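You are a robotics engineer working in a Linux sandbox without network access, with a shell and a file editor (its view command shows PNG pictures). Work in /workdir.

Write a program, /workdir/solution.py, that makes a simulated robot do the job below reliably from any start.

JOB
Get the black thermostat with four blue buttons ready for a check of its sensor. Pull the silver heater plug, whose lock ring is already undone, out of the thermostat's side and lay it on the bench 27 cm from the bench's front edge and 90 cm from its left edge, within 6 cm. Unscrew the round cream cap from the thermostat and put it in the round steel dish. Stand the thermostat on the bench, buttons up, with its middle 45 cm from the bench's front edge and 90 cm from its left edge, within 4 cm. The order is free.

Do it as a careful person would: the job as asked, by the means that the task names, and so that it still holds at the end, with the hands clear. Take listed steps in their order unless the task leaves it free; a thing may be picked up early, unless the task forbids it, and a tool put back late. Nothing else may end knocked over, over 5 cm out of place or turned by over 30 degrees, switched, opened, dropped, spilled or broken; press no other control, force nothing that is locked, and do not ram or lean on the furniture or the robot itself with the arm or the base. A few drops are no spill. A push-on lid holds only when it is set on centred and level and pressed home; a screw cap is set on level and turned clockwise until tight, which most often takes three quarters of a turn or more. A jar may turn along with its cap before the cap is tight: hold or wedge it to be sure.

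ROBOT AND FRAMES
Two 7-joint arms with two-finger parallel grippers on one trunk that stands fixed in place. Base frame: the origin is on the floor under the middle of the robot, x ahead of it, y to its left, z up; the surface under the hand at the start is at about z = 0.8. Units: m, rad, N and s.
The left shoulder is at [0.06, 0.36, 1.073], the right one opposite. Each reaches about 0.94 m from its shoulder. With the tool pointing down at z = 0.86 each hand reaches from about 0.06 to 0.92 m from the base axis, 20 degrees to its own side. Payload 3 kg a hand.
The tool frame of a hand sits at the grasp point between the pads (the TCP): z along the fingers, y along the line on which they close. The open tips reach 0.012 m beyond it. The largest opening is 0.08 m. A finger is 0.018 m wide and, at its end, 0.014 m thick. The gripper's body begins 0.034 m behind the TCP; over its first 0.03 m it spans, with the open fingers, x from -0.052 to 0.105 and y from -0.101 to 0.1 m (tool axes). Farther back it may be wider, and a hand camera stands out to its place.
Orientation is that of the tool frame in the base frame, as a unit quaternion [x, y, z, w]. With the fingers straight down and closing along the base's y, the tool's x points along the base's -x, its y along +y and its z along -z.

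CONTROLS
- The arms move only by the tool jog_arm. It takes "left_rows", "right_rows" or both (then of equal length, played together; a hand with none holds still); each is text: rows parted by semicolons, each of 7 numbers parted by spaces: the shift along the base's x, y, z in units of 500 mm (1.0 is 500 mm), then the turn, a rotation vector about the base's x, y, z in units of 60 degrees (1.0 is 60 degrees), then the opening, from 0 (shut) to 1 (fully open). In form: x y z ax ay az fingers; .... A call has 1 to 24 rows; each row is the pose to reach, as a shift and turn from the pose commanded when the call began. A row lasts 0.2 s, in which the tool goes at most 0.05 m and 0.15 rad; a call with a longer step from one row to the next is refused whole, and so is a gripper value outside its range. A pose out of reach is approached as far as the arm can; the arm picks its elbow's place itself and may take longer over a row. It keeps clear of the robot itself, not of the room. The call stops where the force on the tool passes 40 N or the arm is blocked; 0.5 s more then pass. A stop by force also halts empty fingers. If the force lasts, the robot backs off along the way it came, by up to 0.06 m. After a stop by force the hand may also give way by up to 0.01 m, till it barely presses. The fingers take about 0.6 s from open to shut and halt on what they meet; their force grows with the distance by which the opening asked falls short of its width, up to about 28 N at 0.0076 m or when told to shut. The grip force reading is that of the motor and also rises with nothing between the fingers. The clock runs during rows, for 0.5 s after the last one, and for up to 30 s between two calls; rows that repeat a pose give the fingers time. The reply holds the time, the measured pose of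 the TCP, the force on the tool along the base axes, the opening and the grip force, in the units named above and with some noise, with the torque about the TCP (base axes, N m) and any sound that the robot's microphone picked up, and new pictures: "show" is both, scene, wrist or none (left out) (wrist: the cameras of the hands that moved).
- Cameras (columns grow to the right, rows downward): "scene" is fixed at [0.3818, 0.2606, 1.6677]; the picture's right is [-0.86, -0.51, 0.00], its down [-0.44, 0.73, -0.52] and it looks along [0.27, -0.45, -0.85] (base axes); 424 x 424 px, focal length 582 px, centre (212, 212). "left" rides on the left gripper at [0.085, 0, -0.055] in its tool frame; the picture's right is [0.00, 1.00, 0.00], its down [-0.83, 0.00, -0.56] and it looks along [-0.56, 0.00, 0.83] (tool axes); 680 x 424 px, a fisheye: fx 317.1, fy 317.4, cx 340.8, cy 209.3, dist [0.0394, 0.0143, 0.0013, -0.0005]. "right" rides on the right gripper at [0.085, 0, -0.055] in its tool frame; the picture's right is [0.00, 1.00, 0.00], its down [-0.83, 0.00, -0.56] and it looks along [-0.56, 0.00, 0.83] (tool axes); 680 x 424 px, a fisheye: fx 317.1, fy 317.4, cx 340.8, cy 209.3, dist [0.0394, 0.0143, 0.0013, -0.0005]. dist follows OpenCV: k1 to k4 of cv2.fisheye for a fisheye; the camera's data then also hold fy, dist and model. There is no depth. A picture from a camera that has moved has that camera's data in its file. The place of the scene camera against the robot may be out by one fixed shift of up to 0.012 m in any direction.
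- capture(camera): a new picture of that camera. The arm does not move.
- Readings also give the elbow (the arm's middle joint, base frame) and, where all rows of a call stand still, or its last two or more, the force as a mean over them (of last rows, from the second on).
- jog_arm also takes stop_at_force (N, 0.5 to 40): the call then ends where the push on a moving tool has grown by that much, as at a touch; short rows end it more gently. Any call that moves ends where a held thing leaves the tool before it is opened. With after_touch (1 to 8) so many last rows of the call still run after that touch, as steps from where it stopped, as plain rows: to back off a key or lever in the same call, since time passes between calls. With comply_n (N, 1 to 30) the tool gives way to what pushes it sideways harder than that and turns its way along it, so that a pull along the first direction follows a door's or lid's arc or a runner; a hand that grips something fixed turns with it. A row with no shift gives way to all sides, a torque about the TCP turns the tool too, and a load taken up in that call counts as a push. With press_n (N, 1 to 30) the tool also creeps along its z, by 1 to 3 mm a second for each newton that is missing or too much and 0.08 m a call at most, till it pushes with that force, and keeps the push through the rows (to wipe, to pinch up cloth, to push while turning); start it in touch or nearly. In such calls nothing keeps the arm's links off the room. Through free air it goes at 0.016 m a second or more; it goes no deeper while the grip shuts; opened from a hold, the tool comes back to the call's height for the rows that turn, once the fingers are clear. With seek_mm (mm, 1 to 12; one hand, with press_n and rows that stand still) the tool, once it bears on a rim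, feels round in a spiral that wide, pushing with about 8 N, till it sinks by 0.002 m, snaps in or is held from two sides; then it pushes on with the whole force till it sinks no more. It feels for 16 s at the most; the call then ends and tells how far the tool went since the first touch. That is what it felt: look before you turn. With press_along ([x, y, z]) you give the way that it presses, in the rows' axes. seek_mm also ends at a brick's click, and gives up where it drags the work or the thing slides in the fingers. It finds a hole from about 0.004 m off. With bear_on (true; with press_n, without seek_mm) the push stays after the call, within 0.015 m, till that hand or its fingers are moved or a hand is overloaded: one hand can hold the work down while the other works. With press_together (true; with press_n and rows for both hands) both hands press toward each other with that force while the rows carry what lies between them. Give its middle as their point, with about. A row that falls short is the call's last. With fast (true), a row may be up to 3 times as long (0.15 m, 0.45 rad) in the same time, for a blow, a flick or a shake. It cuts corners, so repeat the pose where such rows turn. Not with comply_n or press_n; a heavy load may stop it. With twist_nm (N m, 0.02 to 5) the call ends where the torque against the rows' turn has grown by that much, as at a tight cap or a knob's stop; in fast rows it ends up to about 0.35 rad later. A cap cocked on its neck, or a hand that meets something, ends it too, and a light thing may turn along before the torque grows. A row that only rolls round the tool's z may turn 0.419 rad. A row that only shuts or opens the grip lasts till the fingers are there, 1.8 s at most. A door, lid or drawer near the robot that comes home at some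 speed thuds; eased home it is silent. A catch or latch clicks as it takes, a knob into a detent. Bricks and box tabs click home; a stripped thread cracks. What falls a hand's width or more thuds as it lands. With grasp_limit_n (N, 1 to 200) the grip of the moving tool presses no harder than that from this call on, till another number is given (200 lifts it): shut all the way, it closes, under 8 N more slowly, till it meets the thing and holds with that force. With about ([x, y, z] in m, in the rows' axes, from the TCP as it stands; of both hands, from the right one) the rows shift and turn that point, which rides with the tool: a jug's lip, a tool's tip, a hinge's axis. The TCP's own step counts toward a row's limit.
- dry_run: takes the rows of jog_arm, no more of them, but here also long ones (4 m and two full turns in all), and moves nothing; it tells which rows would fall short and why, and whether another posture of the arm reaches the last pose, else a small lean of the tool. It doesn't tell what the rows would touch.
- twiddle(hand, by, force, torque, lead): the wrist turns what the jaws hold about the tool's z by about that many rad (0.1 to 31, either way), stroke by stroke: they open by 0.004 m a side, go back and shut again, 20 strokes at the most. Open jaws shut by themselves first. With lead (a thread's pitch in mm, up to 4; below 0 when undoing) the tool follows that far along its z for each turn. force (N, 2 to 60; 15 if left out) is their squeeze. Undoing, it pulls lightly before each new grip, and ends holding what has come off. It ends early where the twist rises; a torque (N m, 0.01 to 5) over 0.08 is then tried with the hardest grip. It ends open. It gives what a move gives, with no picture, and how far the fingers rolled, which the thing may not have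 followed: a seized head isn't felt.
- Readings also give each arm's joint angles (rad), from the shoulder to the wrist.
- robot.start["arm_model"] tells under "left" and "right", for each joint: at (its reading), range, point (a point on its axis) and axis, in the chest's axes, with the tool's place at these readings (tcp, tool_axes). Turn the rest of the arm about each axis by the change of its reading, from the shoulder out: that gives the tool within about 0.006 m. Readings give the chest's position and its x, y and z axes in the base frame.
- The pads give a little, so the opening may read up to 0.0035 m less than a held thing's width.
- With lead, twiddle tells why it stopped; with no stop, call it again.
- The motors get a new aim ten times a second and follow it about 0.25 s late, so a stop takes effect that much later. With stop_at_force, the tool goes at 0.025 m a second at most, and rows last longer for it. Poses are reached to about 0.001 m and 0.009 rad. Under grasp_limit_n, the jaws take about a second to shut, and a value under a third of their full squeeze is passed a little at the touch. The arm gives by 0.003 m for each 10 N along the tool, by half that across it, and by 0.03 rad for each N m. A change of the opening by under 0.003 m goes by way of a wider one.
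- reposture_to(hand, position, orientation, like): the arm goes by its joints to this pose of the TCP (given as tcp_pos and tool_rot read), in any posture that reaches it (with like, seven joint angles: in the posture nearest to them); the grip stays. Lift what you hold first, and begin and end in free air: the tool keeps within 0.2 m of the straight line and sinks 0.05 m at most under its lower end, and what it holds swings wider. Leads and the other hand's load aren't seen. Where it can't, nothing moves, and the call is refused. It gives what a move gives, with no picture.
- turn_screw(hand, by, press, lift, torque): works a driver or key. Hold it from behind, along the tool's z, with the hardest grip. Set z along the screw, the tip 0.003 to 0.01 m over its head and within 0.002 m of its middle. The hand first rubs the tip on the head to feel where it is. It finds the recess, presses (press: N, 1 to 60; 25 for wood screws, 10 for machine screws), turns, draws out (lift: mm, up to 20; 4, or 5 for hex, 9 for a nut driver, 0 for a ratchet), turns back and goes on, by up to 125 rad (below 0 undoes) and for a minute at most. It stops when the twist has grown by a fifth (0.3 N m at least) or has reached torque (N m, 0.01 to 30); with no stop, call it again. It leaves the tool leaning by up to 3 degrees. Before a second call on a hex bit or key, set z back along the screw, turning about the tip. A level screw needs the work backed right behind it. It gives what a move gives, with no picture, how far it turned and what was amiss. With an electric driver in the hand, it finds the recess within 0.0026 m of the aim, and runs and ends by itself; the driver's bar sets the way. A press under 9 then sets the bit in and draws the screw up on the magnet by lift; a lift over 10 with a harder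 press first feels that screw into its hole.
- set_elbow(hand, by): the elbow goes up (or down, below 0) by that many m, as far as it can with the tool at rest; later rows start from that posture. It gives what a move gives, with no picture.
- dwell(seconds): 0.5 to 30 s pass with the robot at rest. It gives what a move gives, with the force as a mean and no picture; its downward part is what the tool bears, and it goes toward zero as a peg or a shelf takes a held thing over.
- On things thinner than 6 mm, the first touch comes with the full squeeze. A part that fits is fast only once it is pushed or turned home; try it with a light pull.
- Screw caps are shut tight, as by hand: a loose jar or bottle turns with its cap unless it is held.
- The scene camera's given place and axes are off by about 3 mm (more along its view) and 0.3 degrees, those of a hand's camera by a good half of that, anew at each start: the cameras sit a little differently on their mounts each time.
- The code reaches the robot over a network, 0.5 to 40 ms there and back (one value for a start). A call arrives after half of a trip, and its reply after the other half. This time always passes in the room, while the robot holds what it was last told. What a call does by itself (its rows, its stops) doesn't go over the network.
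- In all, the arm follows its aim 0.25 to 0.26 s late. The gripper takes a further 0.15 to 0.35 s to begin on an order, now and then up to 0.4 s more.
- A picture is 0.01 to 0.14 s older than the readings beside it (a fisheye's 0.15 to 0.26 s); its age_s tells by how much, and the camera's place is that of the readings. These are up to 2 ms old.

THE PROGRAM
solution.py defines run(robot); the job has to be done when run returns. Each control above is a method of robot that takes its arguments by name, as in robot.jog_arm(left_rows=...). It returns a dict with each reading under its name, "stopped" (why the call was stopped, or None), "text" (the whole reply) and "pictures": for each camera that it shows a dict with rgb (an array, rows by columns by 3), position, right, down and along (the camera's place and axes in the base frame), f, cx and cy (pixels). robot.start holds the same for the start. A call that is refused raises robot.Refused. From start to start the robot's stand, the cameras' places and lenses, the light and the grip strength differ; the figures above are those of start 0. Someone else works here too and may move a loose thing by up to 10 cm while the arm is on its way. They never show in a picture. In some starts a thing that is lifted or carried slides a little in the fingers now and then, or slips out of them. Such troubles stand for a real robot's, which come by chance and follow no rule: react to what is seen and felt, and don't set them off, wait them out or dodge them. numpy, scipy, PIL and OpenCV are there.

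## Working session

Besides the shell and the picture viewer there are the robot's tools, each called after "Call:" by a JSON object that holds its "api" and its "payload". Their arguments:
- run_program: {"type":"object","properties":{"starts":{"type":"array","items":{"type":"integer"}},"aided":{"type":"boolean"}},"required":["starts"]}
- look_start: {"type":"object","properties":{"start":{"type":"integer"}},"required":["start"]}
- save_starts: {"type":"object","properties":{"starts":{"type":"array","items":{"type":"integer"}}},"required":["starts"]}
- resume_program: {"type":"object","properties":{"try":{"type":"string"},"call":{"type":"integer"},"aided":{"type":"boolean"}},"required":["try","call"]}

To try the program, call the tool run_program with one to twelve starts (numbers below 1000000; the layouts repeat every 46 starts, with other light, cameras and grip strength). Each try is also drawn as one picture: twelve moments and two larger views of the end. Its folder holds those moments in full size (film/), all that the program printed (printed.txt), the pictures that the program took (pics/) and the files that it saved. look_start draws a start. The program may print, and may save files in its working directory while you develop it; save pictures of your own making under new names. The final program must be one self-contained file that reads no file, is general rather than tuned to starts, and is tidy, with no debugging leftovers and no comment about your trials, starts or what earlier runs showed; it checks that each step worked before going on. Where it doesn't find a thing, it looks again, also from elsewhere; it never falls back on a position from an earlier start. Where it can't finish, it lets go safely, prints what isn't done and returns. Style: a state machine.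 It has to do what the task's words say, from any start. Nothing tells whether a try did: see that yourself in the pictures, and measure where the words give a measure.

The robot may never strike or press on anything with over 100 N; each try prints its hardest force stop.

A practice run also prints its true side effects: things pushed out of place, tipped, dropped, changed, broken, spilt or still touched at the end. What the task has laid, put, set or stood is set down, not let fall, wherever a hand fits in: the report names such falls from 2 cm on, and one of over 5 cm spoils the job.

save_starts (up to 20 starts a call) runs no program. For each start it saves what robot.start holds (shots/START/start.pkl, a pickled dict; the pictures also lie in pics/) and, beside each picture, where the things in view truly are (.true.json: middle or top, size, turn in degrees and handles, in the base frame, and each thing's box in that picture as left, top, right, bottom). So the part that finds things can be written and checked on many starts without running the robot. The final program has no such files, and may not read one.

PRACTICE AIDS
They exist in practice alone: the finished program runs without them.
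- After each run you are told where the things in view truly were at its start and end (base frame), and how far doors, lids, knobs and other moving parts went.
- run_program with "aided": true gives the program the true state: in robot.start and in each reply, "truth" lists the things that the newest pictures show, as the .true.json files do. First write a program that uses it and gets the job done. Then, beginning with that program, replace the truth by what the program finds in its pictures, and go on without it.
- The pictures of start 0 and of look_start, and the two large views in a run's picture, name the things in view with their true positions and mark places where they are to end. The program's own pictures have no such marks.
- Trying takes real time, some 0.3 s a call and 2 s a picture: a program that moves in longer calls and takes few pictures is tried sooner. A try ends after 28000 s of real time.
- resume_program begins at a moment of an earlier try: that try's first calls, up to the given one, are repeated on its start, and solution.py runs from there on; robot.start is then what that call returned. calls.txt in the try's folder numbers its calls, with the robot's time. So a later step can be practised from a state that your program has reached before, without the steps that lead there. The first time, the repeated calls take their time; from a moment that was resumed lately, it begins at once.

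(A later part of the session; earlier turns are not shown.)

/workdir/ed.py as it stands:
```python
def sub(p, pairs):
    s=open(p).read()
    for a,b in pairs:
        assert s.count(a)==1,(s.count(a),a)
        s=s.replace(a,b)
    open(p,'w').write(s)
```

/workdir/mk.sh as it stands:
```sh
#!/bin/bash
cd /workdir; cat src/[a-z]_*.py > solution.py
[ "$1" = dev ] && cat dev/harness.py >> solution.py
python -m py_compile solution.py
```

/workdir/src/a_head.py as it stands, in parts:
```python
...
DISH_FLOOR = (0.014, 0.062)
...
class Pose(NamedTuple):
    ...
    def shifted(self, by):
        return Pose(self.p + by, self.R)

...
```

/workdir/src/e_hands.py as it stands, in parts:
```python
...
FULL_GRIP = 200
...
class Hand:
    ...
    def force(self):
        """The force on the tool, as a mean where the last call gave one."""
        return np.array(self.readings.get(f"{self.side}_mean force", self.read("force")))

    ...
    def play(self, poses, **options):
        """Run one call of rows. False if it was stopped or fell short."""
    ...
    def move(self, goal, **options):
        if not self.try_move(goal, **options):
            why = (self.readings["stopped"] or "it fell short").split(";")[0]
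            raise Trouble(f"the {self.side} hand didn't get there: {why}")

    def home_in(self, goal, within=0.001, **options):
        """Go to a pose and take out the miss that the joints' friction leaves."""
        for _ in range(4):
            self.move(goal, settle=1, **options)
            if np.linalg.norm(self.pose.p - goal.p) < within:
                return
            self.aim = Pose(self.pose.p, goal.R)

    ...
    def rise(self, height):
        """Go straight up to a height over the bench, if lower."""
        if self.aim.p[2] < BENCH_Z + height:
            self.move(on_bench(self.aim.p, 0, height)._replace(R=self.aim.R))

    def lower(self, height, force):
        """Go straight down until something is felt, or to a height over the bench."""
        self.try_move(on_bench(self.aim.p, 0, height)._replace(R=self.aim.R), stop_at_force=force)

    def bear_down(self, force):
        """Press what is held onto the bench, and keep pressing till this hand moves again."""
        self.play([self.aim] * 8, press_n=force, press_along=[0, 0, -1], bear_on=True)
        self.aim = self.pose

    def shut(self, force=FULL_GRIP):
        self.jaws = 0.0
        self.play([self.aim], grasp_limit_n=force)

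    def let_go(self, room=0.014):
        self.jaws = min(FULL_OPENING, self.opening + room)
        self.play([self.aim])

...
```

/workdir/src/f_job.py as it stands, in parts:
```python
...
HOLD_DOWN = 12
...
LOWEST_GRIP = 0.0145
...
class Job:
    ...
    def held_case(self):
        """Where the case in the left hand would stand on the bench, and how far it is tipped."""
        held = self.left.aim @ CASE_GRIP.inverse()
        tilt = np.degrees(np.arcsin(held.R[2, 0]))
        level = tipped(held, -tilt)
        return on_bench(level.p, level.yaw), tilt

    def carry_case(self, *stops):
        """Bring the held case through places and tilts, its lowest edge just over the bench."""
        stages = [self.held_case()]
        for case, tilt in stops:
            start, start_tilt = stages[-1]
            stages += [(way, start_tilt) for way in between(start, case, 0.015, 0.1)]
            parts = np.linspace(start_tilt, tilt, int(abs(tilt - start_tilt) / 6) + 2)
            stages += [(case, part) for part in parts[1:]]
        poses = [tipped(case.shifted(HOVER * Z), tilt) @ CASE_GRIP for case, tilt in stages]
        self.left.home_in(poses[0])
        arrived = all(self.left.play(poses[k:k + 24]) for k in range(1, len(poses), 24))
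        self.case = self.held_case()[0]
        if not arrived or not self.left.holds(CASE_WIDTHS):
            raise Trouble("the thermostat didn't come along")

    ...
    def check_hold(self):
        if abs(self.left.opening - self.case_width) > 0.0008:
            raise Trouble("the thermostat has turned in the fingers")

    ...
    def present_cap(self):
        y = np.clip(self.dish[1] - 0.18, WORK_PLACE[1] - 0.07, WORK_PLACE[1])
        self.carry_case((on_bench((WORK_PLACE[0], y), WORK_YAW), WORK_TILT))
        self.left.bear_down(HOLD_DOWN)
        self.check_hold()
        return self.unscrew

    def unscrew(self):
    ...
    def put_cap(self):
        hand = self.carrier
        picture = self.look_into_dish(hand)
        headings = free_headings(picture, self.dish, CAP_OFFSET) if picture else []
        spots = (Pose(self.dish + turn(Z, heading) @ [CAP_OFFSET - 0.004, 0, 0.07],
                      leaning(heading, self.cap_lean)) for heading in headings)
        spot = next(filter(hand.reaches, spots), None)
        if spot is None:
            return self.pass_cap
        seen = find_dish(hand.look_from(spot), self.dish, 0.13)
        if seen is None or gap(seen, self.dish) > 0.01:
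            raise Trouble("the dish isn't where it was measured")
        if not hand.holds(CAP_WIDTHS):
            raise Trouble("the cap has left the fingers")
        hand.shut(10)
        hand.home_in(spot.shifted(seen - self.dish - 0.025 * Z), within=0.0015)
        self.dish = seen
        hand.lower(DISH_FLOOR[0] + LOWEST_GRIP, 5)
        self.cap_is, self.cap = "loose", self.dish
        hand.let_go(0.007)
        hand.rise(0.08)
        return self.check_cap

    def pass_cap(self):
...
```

```bash
cd /workdir && ls runs | tail -20; for d in runs/03[0-8]_*; do echo $d; grep -c . $d/log.txt; done; grep -n "present_cap\|level_case\|check_hold\|PRINT" runs/031*/log.txt | cut -c1-170 | head -50
```

```text
032_start0
033_start0
034_start0
035_start0
036_start1
036_start2
036_start3
036_start4
037_start5
037_start6
037_start7
037_start8
038_start10
038_start11
038_start12
038_start13
038_start14
038_start15
038_start16
038_start9
runs/030_start1
56
runs/031_start0
173
runs/032_start0
35
runs/033_start0
79
runs/034_start0
41
runs/035_start0
173
runs/036_start1
197
runs/036_start2
171
runs/036_start3
180
runs/036_start4
167
runs/037_start5
12
runs/037_start6
12
runs/037_start7
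12
runs/037_start8
12
runs/038_start10
168
runs/038_start11
176
runs/038_start12
227
runs/038_start13
157
runs/038_start14
177
runs/038_start15
178
runs/038_start16
174
runs/038_start9
255
25:  .21 31.9 present_cap/carry_case l p=[0.6671, 0.0645, 0.8576] F=[0.8, -0.3, -2.8] o=0.069,0.0799
37:PRINT unscrew: the right hand didn't get there: stopped in row 13 (right hand): the held thing left the tool
54:PRINT recover: the left hand didn't get there: it fell short
58:PRINT recover: the left hand didn't get there: it fell short
61:PRINT recover: the left hand didn't get there: it fell short
64:PRINT recover: the left hand didn't get there: it fell short
67:PRINT recover: the left hand didn't get there: it fell short
70:PRINT recover: the left hand didn't get there: it fell short
73:PRINT recover: the left hand didn't get there: it fell short
76:PRINT recover: the left hand didn't get there: it fell short
79:PRINT recover: the left hand didn't get there: it fell short
82:PRINT recover: the left hand didn't get there: it fell short
85:PRINT recover: the left hand didn't get there: it fell short
88:PRINT recover: the left hand didn't get there: it fell short
91:PRINT recover: the left hand didn't get there: it fell short
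94:PRINT recover: the left hand didn't get there: it fell short
97:PRINT recover: the left hand didn't get there: it fell short
100:PRINT recover: the left hand didn't get there: it fell short
103:PRINT recover: the left hand didn't get there: it fell short
106:PRINT recover: the left hand didn't get there: it fell short
109:PRINT recover: the left hand didn't get there: it fell short
112:PRINT recover: the left hand didn't get there: it fell short
115:PRINT recover: the left hand didn't get there: it fell short
118:PRINT recover: the left hand didn't get there: it fell short
121:PRINT recover: the left hand didn't get there: it fell short
124:PRINT recover: the left hand didn't get there: it fell short
127:PRINT recover: the left hand didn't get there: it fell short
130:PRINT recover: the left hand didn't get there: it fell short
133:PRINT recover: the left hand didn't get there: it fell short
136:PRINT recover: the left hand didn't get there: it fell short
139:PRINT recover: the left hand didn't get there: it fell short
142:PRINT recover: the left hand didn't get there: it fell short
145:PRINT recover: the left hand didn't get there: it fell short
148:PRINT recover: the left hand didn't get there: it fell short
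151:PRINT recover: the left hand didn't get there: it fell short
154:PRINT recover: the left hand didn't get there: it fell short
157:PRINT recover: the left hand didn't get there: it fell short
160:PRINT recover: the left hand didn't get there: it fell short
163:PRINT recover: the left hand didn't get there: it fell short
166:PRINT recover: the left hand didn't get there: it fell short
169:PRINT recover: the left hand didn't get there: it fell short
172:PRINT give_up: the left hand didn't get there: it fell short
173:PRINT Not done: the cap into the dish; the plug to its place; the thermostat to its place
```

```bash
cd /workdir && sed -n 15,140p runs/038_start9/log.txt | grep -v "STOP.*changed by\|SOUND" | cut -c1-150 | awk 'NR<=22 || NR>=48'
```

```text
  .14 20.0 grip_case/measure_case l p=[0.7131, 0.0617, 0.9688] F=[0.42, -0.07, -0.1] o=0.0801,0.0798
   find_case p015_grip_case_left [0.7202 0.0524 0.8   ] 0.0 err [0. 2.]
  .16 22.3 grip_case l p=[0.7196, 0.1001, 0.9188] F=[0.24, -0.1, 0.19] o=0.0801,0.0798
   find_case p017_grip_case_left [0.7204 0.0573 0.8   ] -0.4 err [0. 7.]
  .18 23.6 grip_case l p=[0.7197, 0.1041, 0.8711] F=[0.2, -0.3, 0.1] o=0.0801,0.0798
  .19 25.5 grip_case l p=[0.7187, 0.0899, 0.8449] F=[-1.4, 0.2, 0.3] o=0.0801,0.0798
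  .20 26.4 grip_case l p=[0.7203, 0.0898, 0.8442] F=[-0.3, -0.3, 0.2] o=0.0801,0.0798
  .21 28.0 grip_case l p=[0.7203, 0.0899, 0.844] F=[-0.11, -0.13, 0.2] o=0.0691,0.0798
  .22 28.9 present_cap/carry_case l p=[0.7202, 0.0899, 0.8443] F=[0.1, -0.9, -0.4] o=0.0691,0.0798
      TRUE 33.2 heater plug [0.577, 0.019, 0.842] -66.0 90
      TRUE 33.2 thermostat [0.637, 0.038, 0.842] -156.0 29
      TRUE 33.2 sensor cap [0.657, -0.005, 0.869] -156.0 61
  .23 33.2 present_cap/carry_case l p=[0.6689, 0.064, 0.8586] F=[0.9, -0.2, 2.2] o=0.0718,0.0798
  .24 35.3 present_cap l p=[0.6692, 0.0639, 0.8586] F=[-1.67, 1.0, 11.52] o=0.0718,0.0798
PRINT present_cap: the thermostat has turned in the fingers
  .25 36.0 recover/clear r p=[0.4515, -0.3489, 1.1194] F=[-0.38, -0.26, -0.21] o=0.0718,0.0798
  .26 37.0 recover/clear/set_case_down/level_case/carry_case l p=[0.6693, 0.064, 0.8585] F=[-1.5, -1.2, 15.6] o=0.0718,0.0798
  .27 37.9 recover/clear/set_case_down/level_case/carry_case l p=[0.6694, 0.0638, 0.8585] F=[-1.4, 1.6, 18.6] o=0.0718,0.0798
  .28 38.8 recover/clear/set_case_down/level_case/carry_case l p=[0.6694, 0.0637, 0.8586] F=[-2.2, -0.5, 21.8] o=0.0718,0.0798
  .29 39.7 recover/clear/set_case_down/level_case/carry_case l p=[0.6696, 0.0637, 0.8585] F=[-2.7, -1.4, 26.6] o=0.0718,0.0798
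      TRUE 41.7 heater plug [0.558, 0.015, 0.833] 109.0 91
      TRUE 41.7 thermostat [0.592, 0.068, 0.83] -117.0 2
      TRUE 74.9 thermostat [0.634, 0.039, 0.845] -157.0 38
      TRUE 74.9 sensor cap [0.65, -0.001, 0.879] -157.0 52
  .53 74.9 present_cap/carry_case l p=[0.667, 0.0636, 0.8583] F=[0.4, 0.2, -1.2] o=0.069,0.0798
  .54 77.0 present_cap l p=[0.6685, 0.0649, 0.8556] F=[0.41, -0.2, 8.38] o=0.069,0.0798
  .55 80.4 unscrew r p=[0.6973, -0.1014, 0.9671] F=[-0.1, 0.1, -0.5] o=0.069,0.0598
  .56 81.9 unscrew r p=[0.6743, -0.0433, 0.9193] F=[0.18, 0.55, -0.12] o=0.069,0.0598
   find_cap_on_neck p057_unscrew_right [ 0.6522 -0.0001  0.8761]  err [ 0. -1. -2.]
  .58 84.0 unscrew r p=[0.6728, -0.0443, 0.9183] F=[-0.29, -0.25, -0.06] o=0.069,0.0598
   find_cap_on_neck p059_unscrew_right [0.6493 0.     0.8776]  err [-2. -1. -0.]
  .60 85.0 unscrew r p=[0.6596, -0.0115, 0.8901] F=[0.9, -0.2, -1.4] o=0.069,0.0598
  .61 86.5 unscrew r p=[0.6524, 0.0037, 0.8781] F=[-0.1, 0.6, -0.2] o=0.069,0.0598
  .62 87.4 unscrew r p=[0.6521, 0.0018, 0.8787] F=[-0.5, -0.6, 0.3] o=0.069,0.0598
  .63 89.1 unscrew r p=[0.652, 0.0015, 0.8783] F=[-1.35, -0.46, 0.03] o=0.069,0.0458
  .64 92.6 unscrew r p=[0.6511, 0.0012, 0.8786] F=[0.34, 0.11, -0.31] o=0.069,0.0452
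  .65 93.5 unscrew r p=[0.6509, 0.0012, 0.8788] F=[0.31, 0.2, -0.09] o=0.069,0.0591
  .66 95.0 unscrew r p=[0.6511, 0.001, 0.8788] F=[-0.4, 0.3, -0.5] o=0.069,0.0591
  .67 96.6 unscrew r p=[0.6509, 0.0009, 0.8789] F=[0.6, 0.18, -0.33] o=0.069,0.0461
  .68 98.5 unscrew r p=[0.6515, 0.0007, 0.8789] F=[-0.76, 0.27, -0.05] o=0.069,0.0461
  .69 99.6 unscrew r p=[0.6513, 0.0007, 0.8791] F=[0.37, -0.1, -0.18] o=0.069,0.0599
  .70 101.1 unscrew r p=[0.6512, 0.0009, 0.8788] F=[0.5, -0.1, 0.3] o=0.069,0.0599
  .71 102.9 unscrew r p=[0.6512, 0.0009, 0.8788] F=[-1.34, -0.25, 0.1] o=0.069,0.0454
  .72 104.8 unscrew r p=[0.6514, 0.0011, 0.8787] F=[0.95, -2.07, -0.15] o=0.069,0.0454
  .73 105.7 unscrew r p=[0.6508, 0.0017, 0.8791] F=[0.36, -0.61, -0.49] o=0.069,0.0591
  .74 107.2 unscrew r p=[0.6514, 0.0005, 0.8788] F=[-0.1, 0.9, 0.0] o=0.069,0.0591
  .75 109.0 unscrew r p=[0.651, 0.0003, 0.8789] F=[0.03, -0.06, -0.33] o=0.069,0.0459
  .76 110.9 unscrew r p=[0.6522, 0.0, 0.8782] F=[-0.79, -2.63, -0.13] o=0.069,0.0459
  .77 112.0 unscrew r p=[0.6518, 0.0004, 0.8786] F=[-0.22, -0.68, -0.38] o=0.069,0.06
  .78 113.5 unscrew r p=[0.6523, -0.0001, 0.8778] F=[-0.4, 0.3, 0.0] o=0.069,0.06
  .79 115.2 unscrew r p=[0.6518, 0.0003, 0.8788] F=[0.14, -0.02, 1.83] o=0.069,0.0454
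  .80 117.1 unscrew r p=[0.6522, -0.0001, 0.8785] F=[0.31, -0.09, 2.94] o=0.069,0.0454
  .81 118.5 unscrew r p=[0.6516, 0.0007, 0.878] F=[-0.17, -0.51, 0.68] o=0.069,0.0597
  .82 120.0 unscrew r p=[0.6509, 0.0006, 0.8781] F=[-0.9, 0.0, -0.3] o=0.069,0.0597
  .83 121.6 unscrew r p=[0.6514, 0.0009, 0.8783] F=[-1.34, -0.27, 0.21] o=0.069,0.0461
  .84 123.5 unscrew r p=[0.6512, 0.0004, 0.878] F=[2.71, 0.12, -0.17] o=0.069,0.0461
  .85 124.4 unscrew r p=[0.6509, 0.0006, 0.8782] F=[0.78, -0.23, -0.4] o=0.069,0.0602
  .86 125.9 unscrew r p=[0.652, 0.0001, 0.8786] F=[0.0, -0.5, 0.4] o=0.069,0.0602
  .87 126.8 unscrew r p=[0.6515, 0.0022, 0.8773] F=[0.2, -0.2, 0.6] o=0.069,0.0602
  .88 128.4 unscrew r p=[0.6512, 0.0022, 0.8774] F=[0.56, -0.02, -0.03] o=0.069,0.0458
  .89 130.3 unscrew r p=[0.6517, 0.0024, 0.8778] F=[-0.93, -2.19, -0.04] o=0.069,0.0458
  .90 131.4 unscrew r p=[0.6515, 0.0022, 0.8782] F=[-0.21, -0.65, -0.58] o=0.069,0.0597
  .91 132.9 unscrew r p=[0.6513, 0.0018, 0.878] F=[0.6, 0.2, -0.8] o=0.069,0.0597
  .92 134.5 unscrew r p=[0.6511, 0.0016, 0.8778] F=[0.15, -0.07, 0.1] o=0.069,0.0459
  .93 136.4 unscrew r p=[0.6516, 0.0014, 0.8776] F=[0.34, -0.58, -0.35] o=0.069,0.0459
  .94 137.5 unscrew r p=[0.6513, 0.0025, 0.878] F=[-0.16, -0.88, -0.36] o=0.069,0.06
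  .95 139.1 unscrew r p=[0.6516, 0.002, 0.8778] F=[-0.1, -0.8, 0.2] o=0.069,0.06
  .96 140.7 unscrew r p=[0.6515, 0.0021, 0.8777] F=[-0.49, -0.14, -0.13] o=0.069,0.0455
  .97 142.6 unscrew r p=[0.6517, 0.0022, 0.8781] F=[-0.28, -0.64, -0.09] o=0.069,0.0455
      TRUE 146.3 sensor cap [0.655, -0.005, 0.883] 49.0 54
  .98 146.3 unscrew/rock_off r p=[0.6544, -0.0034, 0.8824] F=[0.28, 0.08, -0.33] o=0.069,0.0455
      TRUE 147.4 sensor cap [0.667, -0.034, 0.91] 49.0 54
  .99 147.4 unscrew r p=[0.6663, -0.0332, 0.9094] F=[0.4, 0.4, -0.9] o=0.069,0.0455
      TRUE 149.9 sensor cap [0.623, -0.132, 0.911] 19.0 3
  .100 149.9 unscrew r p=[0.6231, -0.1312, 0.9094] F=[-0.3, 0.2, 0.0] o=0.069,0.0455
      TRUE 151.0 sensor cap [0.554, -0.122, 0.841] 19.0 3
  .101 151.0 unscrew r p=[0.5539, -0.1215, 0.8399] F=[-0.5, -0.9, -0.6] o=0.069,0.0455
  .102 151.9 bring_case/level_case/carry_case l p=[0.6683, 0.065, 0.8556] F=[1.6, 0.6, 7.5] o=0.069,0.0455
  .103 152.8 bring_case/level_case/carry_case l p=[0.6676, 0.0647, 0.8556] F=[1.6, 0.2, 4.5] o=0.069,0.0455
  .104 153.7 bring_case/level_case/carry_case l p=[0.6675, 0.0644, 0.8556] F=[1.8, 0.0, 3.4] o=0.069,0.0455
  .105 154.6 bring_case/level_case/carry_case l p=[0.6672, 0.0644, 0.8556] F=[-1.0, -0.4, 3.4] o=0.069,0.0455
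      TRUE 159.9 heater plug [0.618, 0.0, 0.833] 119.0 90
      TRUE 159.9 thermostat [0.625, 0.063, 0.829] -90.0 0
  .106 159.9 bring_case/level_case/carry_case l p=[0.6252, 0.1033, 0.8442] F=[0.0, 0.9, -0.7] o=0.069,0.0455
  .107 160.8 bring_case/carry_case l p=[0.6252, 0.1034, 0.8445] F=[0.08, 0.15, -1.85] o=0.069,0.0455
      TRUE 162.9 heater plug [0.714, -0.017, 0.833] 113.0 90
      TRUE 162.9 thermostat [0.72, 0.046, 0.829] -90.0 1
  .108 162.9 bring_case/carry_case l p=[0.7197, 0.0865, 0.8445] F=[0.5, 0.0, -2.5] o=0.069,0.0455
  .109 164.1 bring_case/clear/set_case_down l p=[0.7201, 0.0862, 0.8439] F=[-0.5, -0.3, -1.9] o=0.069,0.0455
  .110 165.2 bring_case/clear/set_case_down l p=[0.7201, 0.0861, 0.8439] F=[0.24, 0.12, -0.26] o=0.0801,0.0455
  .111 166.3 bring_case/clear l p=[0.72, 0.1369, 0.9403] F=[-0.9, -0.3, -0.7] o=0.0801,0.0455
  .112 167.2 bring_case/clear l p=[0.7201, 0.1388, 0.9907] F=[0.1, 0.9, -0.9] o=0.0801,0.0455
  .113 170.6 bring_case/clear l p=[0.4512, 0.5789, 1.1198] F=[0.4, 0.6, -0.2] o=0.0801,0.0455
      TRUE 171.2 sensor cap [0.554, -0.122, 0.871] 19.0 3
  .114 171.2 put_cap/look_into_dish r p=[0.5536, -0.1212, 0.8691] F=[-0.1, -0.1, -0.7] o=0.0801,0.0455
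      TRUE 174.7 sensor cap [0.545, 0.135, 0.808] -56.0 0
   STOP 116 174.7 put_cap/look_into_dish stopped in row 15 (right hand): the held thing left the tool; the commanded pose is now the measured one
  .116 174.7 put_cap/look_into_dish r p=[0.525, 0.2142, 0.8751] F=[0.0, 2.2, 0.45] o=0.0801,0.0002
PRINT put_cap: the right hand didn't get there: stopped in row 15 (right hand): the held thing left the tool
  .117 175.7 recover/clear r p=[0.525, 0.2143, 0.8751] F=[-0.15, -0.27, -0.36] o=0.0801,0.0138
```

```bash
cd /workdir && awk '/put_cap/{f=1} f' runs/038_start12/log.txt | grep -v "SOUND" | cut -c1-140 | head -78; cat runs/038_start12/printed.txt
```

```text
  .88 136.2 put_cap/look_into_dish r p=[0.555, -0.1229, 0.8703] F=[0.5, 0.3, 0.1] o=0.0801,0.0449
      TRUE 138.8 sensor cap [0.567, 0.043, 0.808] -18.0 0
   STOP 90 138.8 put_cap/look_into_dish stopped in row 11 (right hand): the held thing left the tool; the commanded pose is now the measured
  .90 138.8 put_cap/look_into_dish r p=[0.5349, 0.1373, 0.8747] F=[-0.9, 1.7, -0.9] o=0.0801,0.0
PRINT put_cap: the right hand didn't get there: stopped in row 11 (right hand): the held thing left the tool
  .91 139.9 recover/clear r p=[0.536, 0.1354, 0.8751] F=[0.08, -0.17, -0.26] o=0.0801,0.0139
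  .92 141.0 recover/clear r p=[0.5705, 0.1157, 0.9772] F=[0.2, 0.2, 0.0] o=0.0801,0.0139
  .93 141.9 recover/clear r p=[0.5708, 0.1154, 0.9902] F=[0.4, -0.1, 0.5] o=0.0801,0.0139
  .94 145.0 recover/clear r p=[0.452, -0.3492, 1.1192] F=[0.7, 0.3, 0.1] o=0.0801,0.0799
  .95 146.5 recover/clear l p=[0.4493, 0.58, 1.1184] F=[0.0, -0.21, -0.02] o=0.0801,0.0799
  .96 152.0 check_cap r p=[0.4523, -0.3489, 1.1192] F=[0.03, 0.08, -0.01] o=0.0801,0.0
  .98 155.9 check_cap r p=[0.5278, 0.1261, 0.9241] F=[0.19, 0.3, 0.01] o=0.0801,0.0795
   find_dish p099_check_cap_right [0.488  0.2975 0.8   ]  err [-2. -3.]
   find_loose_cap p099_check_cap_right None  err 
   find_loose_cap p099_check_cap_right [0.564  0.0437 0.8075]  err [-3.  1.]
  .101 157.2 fetch_cap/pick_up r p=[0.566, 0.0405, 0.9246] F=[0.1, 0.4, 0.0] o=0.0801,0.0681
  .102 159.0 fetch_cap/pick_up r p=[0.5663, 0.0399, 0.885] F=[0.12, 0.27, -0.23] o=0.0801,0.0707
   find_loose_cap p103_fetch_cap_right [0.5645 0.0444 0.8075]  err [-2.  1.]
  .104 160.8 fetch_cap/pick_up r p=[0.5656, 0.0416, 0.8363] F=[0.3, 0.0, -0.1] o=0.0801,0.0658
  .105 161.7 fetch_cap/pick_up r p=[0.565, 0.0446, 0.8354] F=[0.1, 0.3, -0.4] o=0.0801,0.0658
  .106 163.1 fetch_cap/pick_up r p=[0.5651, 0.0441, 0.8139] F=[-0.1, -1.2, -0.3] o=0.0801,0.0658
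  .107 165.4 fetch_cap/pick_up r p=[0.5646, 0.0446, 0.8139] F=[0.03, 0.03, -0.04] o=0.0801,0.0459
      TRUE 166.1 sensor cap [0.565, 0.046, 0.823] -18.0 0
  .108 166.1 fetch_cap/pick_up r p=[0.5644, 0.0447, 0.829] F=[0.7, 0.8, -0.8] o=0.0801,0.0459
      TRUE 167.0 sensor cap [0.566, 0.044, 0.864] -18.0 0
  .109 167.0 put_cap/look_into_dish r p=[0.5649, 0.0436, 0.8693] F=[0.6, -0.7, -0.4] o=0.0801,0.0459
      TRUE 170.9 sensor cap [0.526, 0.261, 0.869] -111.0 30
  .111 170.9 put_cap/look_into_dish r p=[0.5277, 0.2595, 0.8747] F=[0.12, 0.23, -0.15] o=0.0801,0.0459
   find_dish p112_put_cap_right [0.488  0.3035 0.8   ]  err [-2.  4.]
      TRUE 173.3 sensor cap [0.466, 0.327, 0.862] -105.0 30
  .114 173.3 put_cap r p=[0.4661, 0.3269, 0.8689] F=[0.18, -0.06, 0.0] o=0.0801,0.0459
   find_dish p115_put_cap_right [0.488  0.3035 0.8   ]  err [-2.  4.]
  .116 174.2 put_cap r p=[0.4661, 0.3269, 0.8689] F=[-0.11, -0.2, -0.27] o=0.0801,0.0459
      TRUE 175.1 sensor cap [0.466, 0.327, 0.839] -105.0 30
  .117 175.1 put_cap r p=[0.4662, 0.3276, 0.8458] F=[0.1, 0.0, -0.1] o=0.0801,0.0458
  .118 176.0 put_cap r p=[0.4642, 0.3267, 0.8449] F=[-0.2, 0.0, -0.7] o=0.0801,0.0458
      TRUE 177.1 sensor cap [0.464, 0.327, 0.832] -104.0 27
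   STOP 119 177.1 put_cap stopped in row 1 (right hand): the force on the tool changed by as much as was asked; the commanded pose now l
  .119 177.1 put_cap r p=[0.4641, 0.3272, 0.8383] F=[0.8, 0.3, 0.4] o=0.0801,0.0459
  .120 178.2 put_cap r p=[0.464, 0.3272, 0.8383] F=[-0.11, 0.04, 0.2] o=0.0801,0.0527
      TRUE 179.2 sensor cap [0.461, 0.324, 0.872] -104.0 30
  .121 179.2 put_cap r p=[0.4634, 0.3265, 0.8786] F=[-0.4, 0.0, 0.2] o=0.0801,0.0527
  .122 180.7 check_cap r p=[0.4633, 0.3265, 0.8785] F=[0.25, 0.28, 0.1] o=0.0801,0.046
PRINT check_cap: the cap clings to a finger
  .123 181.4 recover/clear l p=[0.4495, 0.5794, 1.119] F=[-0.08, -0.06, -0.28] o=0.0801,0.046
      TRUE 183.1 sensor cap [0.525, 0.263, 0.868] -104.0 30
  .125 183.1 put_cap/look_into_dish r p=[0.5252, 0.2631, 0.8745] F=[-0.02, -0.17, 0.02] o=0.0801,0.046
   find_dish p126_put_cap_right [0.4925 0.302  0.8   ]  err [3. 2.]
      TRUE 185.4 sensor cap [0.473, 0.322, 0.864] -96.0 0
  .128 185.4 put_cap r p=[0.4693, 0.3252, 0.8698] F=[0.16, 0.09, 0.19] o=0.0801,0.0455
   find_dish p129_put_cap_right [0.4895 0.3035 0.8   ]  err [-1.  4.]
  .130 186.2 put_cap r p=[0.4694, 0.3252, 0.8699] F=[0.2, 0.27, 0.04] o=0.0801,0.0455
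      TRUE 187.2 sensor cap [0.468, 0.322, 0.839] -96.0 0
  .131 187.2 put_cap r p=[0.4642, 0.3257, 0.8449] F=[0.0, 0.2, -0.2] o=0.0801,0.0455
  .132 188.1 put_cap r p=[0.4674, 0.3265, 0.8447] F=[0.4, 1.0, 0.2] o=0.0801,0.0455
      TRUE 189.3 sensor cap [0.471, 0.323, 0.829] -96.0 1
   STOP 133 189.3 put_cap stopped in row 1 (right hand): the force on the tool changed by as much as was asked; the commanded pose now l
  .133 189.3 put_cap r p=[0.4669, 0.3267, 0.8351] F=[-0.2, -0.4, -0.2] o=0.0801,0.0455
  .134 190.2 put_cap r p=[0.4669, 0.3266, 0.8349] F=[0.09, 0.01, 0.18] o=0.0801,0.0525
  .135 191.2 put_cap r p=[0.4674, 0.3268, 0.8812] F=[-0.1, 0.6, -0.5] o=0.0801,0.0525
  .136 195.3 check_cap r p=[0.4674, 0.3266, 0.8809] F=[0.06, -0.09, 0.01] o=0.0801,0.0002
   SHORT 137 check_cap
  .139 200.6 check_cap r p=[0.4971, 0.2815, 0.9211] F=[0.02, -0.18, 0.32] o=0.0801,0.0802
  .140 201.3 check_cap r p=[0.497, 0.2815, 0.921] F=[0.12, -0.06, -0.03] o=0.0801,0.0802
   find_dish p141_check_cap_right [0.488  0.2975 0.8   ]  err [-2. -3.]
   find_loose_cap p141_check_cap_right [0.4675 0.3254 0.8215]  err [-2.  1.]
  .142 203.8 check_cap r p=[0.4954, 0.286, 1.0301] F=[0.6, -0.4, 0.0] o=0.0801,0.0802
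  .143 208.7 check_cap r p=[0.4504, -0.3479, 1.1193] F=[-0.2, 0.2, 0.0] o=0.0801,0.0802
   find_case p144_grip_case_scene None  err 
  .146 213.2 grip_case/spot_case l p=[0.7025, 0.0994, 0.9211] F=[0.4, -0.42, -0.1] o=0.0801,0.0802
   find_case p147_grip_case_left [0.7173 0.0937 0.8   ] -0.4 err [-1. -1.]
  .150 215.4 grip_case/measure_case l p=[0.7045, 0.0925, 0.9675] F=[0.1, -0.16, 0.41] o=0.0801,0.0802
   find_case p151_grip_case_left [0.7177 0.0938 0.8   ] -0.4 err [-0. -1.]
  .152 219.3 grip_case/measure_case l p=[0.7169, 0.1054, 0.9673] F=[-0.17, 0.31, -0.06] o=0.0801,0.0802
   find_case p153_grip_case_left [0.7156 0.0952 0.8   ] -0.5 err [-2.  0.]
  .154 221.5 grip_case l p=[0.7166, 0.1446, 0.9187] F=[-0.11, 0.04, -0.06] o=0.0801,0.0802
   find_case p155_grip_case_left [0.7157 0.0954 0.8   ] -0.6 err [-2.  0.]
  .156 222.8 grip_case l p=[0.7171, 0.1495, 0.8707] F=[-0.9, 0.6, -0.1] o=0.0801,0.0802
put_cap: the right hand didn't get there: stopped in row 11 (right hand): the held thing left the tool
check_cap: the cap clings to a finger
Done: the cap is in the dish; the plug and the thermostat are at their places.
```

```bash
cd /workdir && for d in runs/035_start0 runs/036_* runs/038_*; do echo $d; grep -A3 -B3 "STOP.*put_cap/lower\|put_cap/lower r" $d/log.txt | grep "put_cap/lower r\|let_go\|TRUE.*cap" | cut -c1-130; done
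```

```text
runs/035_start0
runs/036_start1
runs/036_start2
runs/036_start3
runs/036_start4
runs/038_start10
runs/038_start11
runs/038_start12
runs/038_start13
runs/038_start14
runs/038_start15
runs/038_start16
runs/038_start9
```

```bash
cd /workdir && for d in runs/035_start0 runs/036_* runs/038_*; do echo $d; grep -B1 -A2 "STOP [0-9]* [0-9.]* put_cap stopped in row" $d/log.txt | grep -v STOP | cut -c1-110; done
```

```text
runs/035_start0
runs/036_start1
      TRUE 174.4 sensor cap [0.467, 0.229, 0.822] 156.0 0
  .113 174.4 put_cap r p=[0.4637, 0.2286, 0.8694] F=[-0.83, 1.32, 0.29] o=0.08,0.034
PRINT put_cap: the right hand didn't get there: stopped in row 6 (right hand): the held thing left the tool
runs/036_start2
      TRUE 142.2 sensor cap [0.464, 0.324, 0.832] -69.0 28
  .96 142.2 put_cap r p=[0.4638, 0.325, 0.8315] F=[-0.6, 0.6, -0.4] o=0.0799,0.0458
  .97 143.3 put_cap r p=[0.4641, 0.325, 0.8317] F=[0.39, 0.47, -0.13] o=0.0799,0.0529
runs/036_start3
runs/036_start4
runs/038_start10
      TRUE 141.5 sensor cap [0.413, 0.276, 0.832] -69.0 28
  .92 141.5 put_cap r p=[0.4125, 0.277, 0.8313] F=[0.1, -0.2, 0.2] o=0.0798,0.0458
  .93 143.0 put_cap r p=[0.4128, 0.2769, 0.8317] F=[-0.03, -0.12, 0.12] o=0.0798,0.0528
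runs/038_start11
      TRUE 144.8 sensor cap [0.465, 0.226, 0.831] -71.0 26
  .97 144.8 put_cap r p=[0.4636, 0.2275, 0.8309] F=[0.6, 0.6, -0.2] o=0.0799,0.0456
      TRUE 146.4 sensor cap [0.463, 0.231, 0.822] -67.0 0
runs/038_start12
      TRUE 177.1 sensor cap [0.464, 0.327, 0.832] -104.0 27
  .119 177.1 put_cap r p=[0.4641, 0.3272, 0.8383] F=[0.8, 0.3, 0.4] o=0.0801,0.0459
  .120 178.2 put_cap r p=[0.464, 0.3272, 0.8383] F=[-0.11, 0.04, 0.2] o=0.0801,0.0527
--
      TRUE 189.3 sensor cap [0.471, 0.323, 0.829] -96.0 1
  .133 189.3 put_cap r p=[0.4669, 0.3267, 0.8351] F=[-0.2, -0.4, -0.2] o=0.0801,0.0455
  .134 190.2 put_cap r p=[0.4669, 0.3266, 0.8349] F=[0.09, 0.01, 0.18] o=0.0801,0.0525
runs/038_start13
runs/038_start14
runs/038_start15
      TRUE 144.7 sensor cap [0.42, 0.271, 0.827] -71.0 11
  .97 144.7 put_cap r p=[0.4134, 0.2769, 0.8296] F=[-1.1, 0.2, -0.4] o=0.08,0.0456
      TRUE 145.6 sensor cap [0.417, 0.273, 0.822] -68.0 0
runs/038_start16
runs/038_start9
      TRUE 213.7 sensor cap [0.461, 0.278, 0.827] -55.0 12
  .145 213.7 put_cap r p=[0.4642, 0.2753, 0.8334] F=[0.8, 0.6, 0.0] o=0.0801,0.0458
      TRUE 214.9 sensor cap [0.462, 0.276, 0.822] -55.0 0
```

```bash
cd /workdir && for d in runs/035_start0 runs/036_* runs/038_*; do echo -n "$d "; grep "^END" $d/log.txt | cut -c1-150; grep "lay_plug/lower r\|lay_plug r" $d/log.txt | tail -3 | head -2| cut -c1-110; done
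```

```text
runs/035_start0   .127 196.1 lay_plug r p=[0.5565, -0.0217, 0.9186] F=[0.1, 1.0, -0.1] o=0.0698,0.0307
  .128 197.0 lay_plug r p=[0.5591, -0.0223, 0.99] F=[-0.4, 0.9, -0.2] o=0.0698,0.0307
runs/036_start1 END ('mostat', [0.809, -0.053, 0.828], 0) ('r plug', [0.642, -0.045, 0.807], 92) ('or cap', [0.467, 0.229, 0.822], 0)
  .152 236.0 lay_plug r p=[0.6069, -0.0705, 0.9177] F=[-0.4, -0.4, -0.6] o=0.0689,0.0303
  .153 236.9 lay_plug r p=[0.6068, -0.069, 0.989] F=[0.1, 0.2, 0.5] o=0.0689,0.0303
runs/036_start2 END ('mostat', [0.806, 0.045, 0.828], 0) ('r plug', [0.637, 0.056, 0.808], 92) ('or cap', [0.461, 0.323, 0.822], 0)
  .130 191.8 lay_plug r p=[0.6074, 0.026, 0.918] F=[-0.2, 0.0, -0.6] o=0.069,0.0304
  .131 192.7 lay_plug r p=[0.6077, 0.0292, 0.991] F=[-0.3, 0.5, -0.7] o=0.069,0.0304
runs/036_start3 END ('mostat', [0.861, -0.002, 0.828], 0) ('r plug', [0.688, 0.018, 0.808], 92) ('or cap', [0.51, 0.276, 0.822], 0)
  .137 204.0 lay_plug r p=[0.6591, -0.0222, 0.9166] F=[0.4, 0.7, -0.5] o=0.0691,0.0301
  .138 204.9 lay_plug r p=[0.6578, -0.0246, 0.9907] F=[-0.1, 1.5, -0.6] o=0.0691,0.0301
runs/036_start4 END ('mostat', [0.808, -0.004, 0.828], 0) ('r plug', [0.633, 0.001, 0.807], 92) ('or cap', [0.465, 0.28, 0.822], 0)
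  .125 196.2 lay_plug r p=[0.6063, -0.0208, 0.9209] F=[-0.2, 0.1, 0.1] o=0.0689,0.0306
  .126 197.3 lay_plug r p=[0.605, -0.0211, 0.9895] F=[-0.1, -0.2, 0.6] o=0.0689,0.0306
runs/038_start10 END ('mostat', [0.76, -0.002, 0.828], 0) ('r plug', [0.586, 0.002, 0.807], 92) ('or cap', [0.41, 0.276, 0.822], 0)
  .125 195.2 lay_plug r p=[0.5575, -0.0202, 0.9196] F=[0.5, 0.3, -1.5] o=0.069,0.031
  .126 196.1 lay_plug r p=[0.5577, -0.0189, 0.9891] F=[-0.8, 0.2, -0.2] o=0.069,0.031
runs/038_start11 END ('mostat', [0.81, -0.056, 0.828], 0) ('r plug', [0.638, -0.052, 0.807], 92) ('or cap', [0.463, 0.231, 0.822], 0)
  .132 200.2 lay_plug r p=[0.6092, -0.0753, 0.919] F=[0.3, -0.3, -0.5] o=0.069,0.0303
  .133 201.2 lay_plug r p=[0.6105, -0.0747, 0.9891] F=[0.3, 0.8, -0.1] o=0.069,0.0303
runs/038_start12 END ('mostat', [0.809, 0.046, 0.828], 0) ('r plug', [0.637, 0.053, 0.808], 92) ('or cap', [0.47, 0.324, 0.826], 12)
  .173 248.8 lay_plug r p=[0.6061, 0.027, 0.918] F=[0.0, -0.5, -0.4] o=0.0691,0.0306
  .174 249.7 lay_plug r p=[0.6042, 0.0272, 0.9874] F=[0.5, -1.0, -0.1] o=0.0691,0.0306
runs/038_start13 END ('mostat', [0.77, 0.05, 0.828], 0) ('r plug', [0.764, -0.013, 0.832], 90) ('or cap', [0.825, 0.051, 0.829], 90)
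runs/038_start14 END ('mostat', [0.812, -0.003, 0.828], 0) ('r plug', [0.642, 0.007, 0.807], 92) ('or cap', [0.462, 0.279, 0.822], 0)
  .133 196.0 lay_plug r p=[0.6068, -0.0221, 0.9187] F=[0.4, -0.5, -0.3] o=0.069,0.0309
  .134 196.9 lay_plug r p=[0.6053, -0.0207, 0.9905] F=[-0.1, -0.4, -0.5] o=0.069,0.0309
runs/038_start15 END ('mostat', [0.762, -0.001, 0.828], 0) ('r plug', [0.585, 0.009, 0.807], 92) ('or cap', [0.417, 0.273, 0.822], 0)
  .133 198.1 lay_plug r p=[0.5586, -0.0227, 0.921] F=[0.9, -0.1, -0.6] o=0.069,0.0278
  .134 199.0 lay_plug r p=[0.5586, -0.0229, 0.9904] F=[-0.1, 0.7, 0.0] o=0.069,0.0278
runs/038_start16 END ('mostat', [0.812, -0.05, 0.828], 0) ('r plug', [0.648, -0.034, 0.807], 92) ('or cap', [0.464, 0.229, 0.822], 0)
  .132 199.9 lay_plug r p=[0.6081, -0.0676, 0.9195] F=[-0.4, 0.4, 0.3] o=0.0691,0.0303
  .133 200.8 lay_plug r p=[0.6063, -0.069, 0.9907] F=[0.5, -0.7, 0.0] o=0.0691,0.0303
runs/038_start9 END ('mostat', [0.811, -0.003, 0.828], 0) ('r plug', [0.632, -0.013, 0.807], 92) ('or cap', [0.462, 0.276, 0.822], 0)
  .207 301.8 lay_plug r p=[0.6296, -0.0025, 0.9244] F=[-0.2, 0.6, -1.0] o=0.08,0.0331
  .208 302.7 lay_plug r p=[0.6279, -0.0024, 0.9876] F=[0.3, 0.6, -0.7] o=0.08,0.0331
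```

```bash
cd /workdir && python - <<'E'
from ed import sub
sub('src/e_hands.py', [('''    def shut(self, force=FULL_GRIP):''', '''    def ease_off(self):
        """Rise till the bench no longer pushes back."""
        for _ in range(6):
            if self.force[2] < 1.5:
                return
            self.move(self.aim.shifted(0.002 * Z), settle=2)
            self.aim = self.pose

    def shut(self, force=FULL_GRIP):''')])
sub('src/f_job.py', [('''        stages = [self.held_case()]
''', '''        self.left.ease_off()
        stages = [self.held_case()]
'''), ('''        self.left.home_in(poses[0])
        arrived = all(self.left.play(poses[k:k + 24]) for k in range(1, len(poses), 24))
''', '''        arrived = all(self.left.play(poses[k:k + 24]) for k in range(0, len(poses), 24))
'''), ('''        self.left.bear_down(HOLD_DOWN)
        self.check_hold()
''', '''        self.check_hold()
        self.left.bear_down(HOLD_DOWN)
'''), ('''        hand.let_go(0.007)
        hand.rise(0.08)
''', '''        hand.let_go(0.007)
        hand.lower(DISH_FLOOR[0] + LOWEST_GRIP + 0.001, 3)
        hand.rise(0.08)
''')])
E
./mk.sh dev
```

```text
(no output)
```

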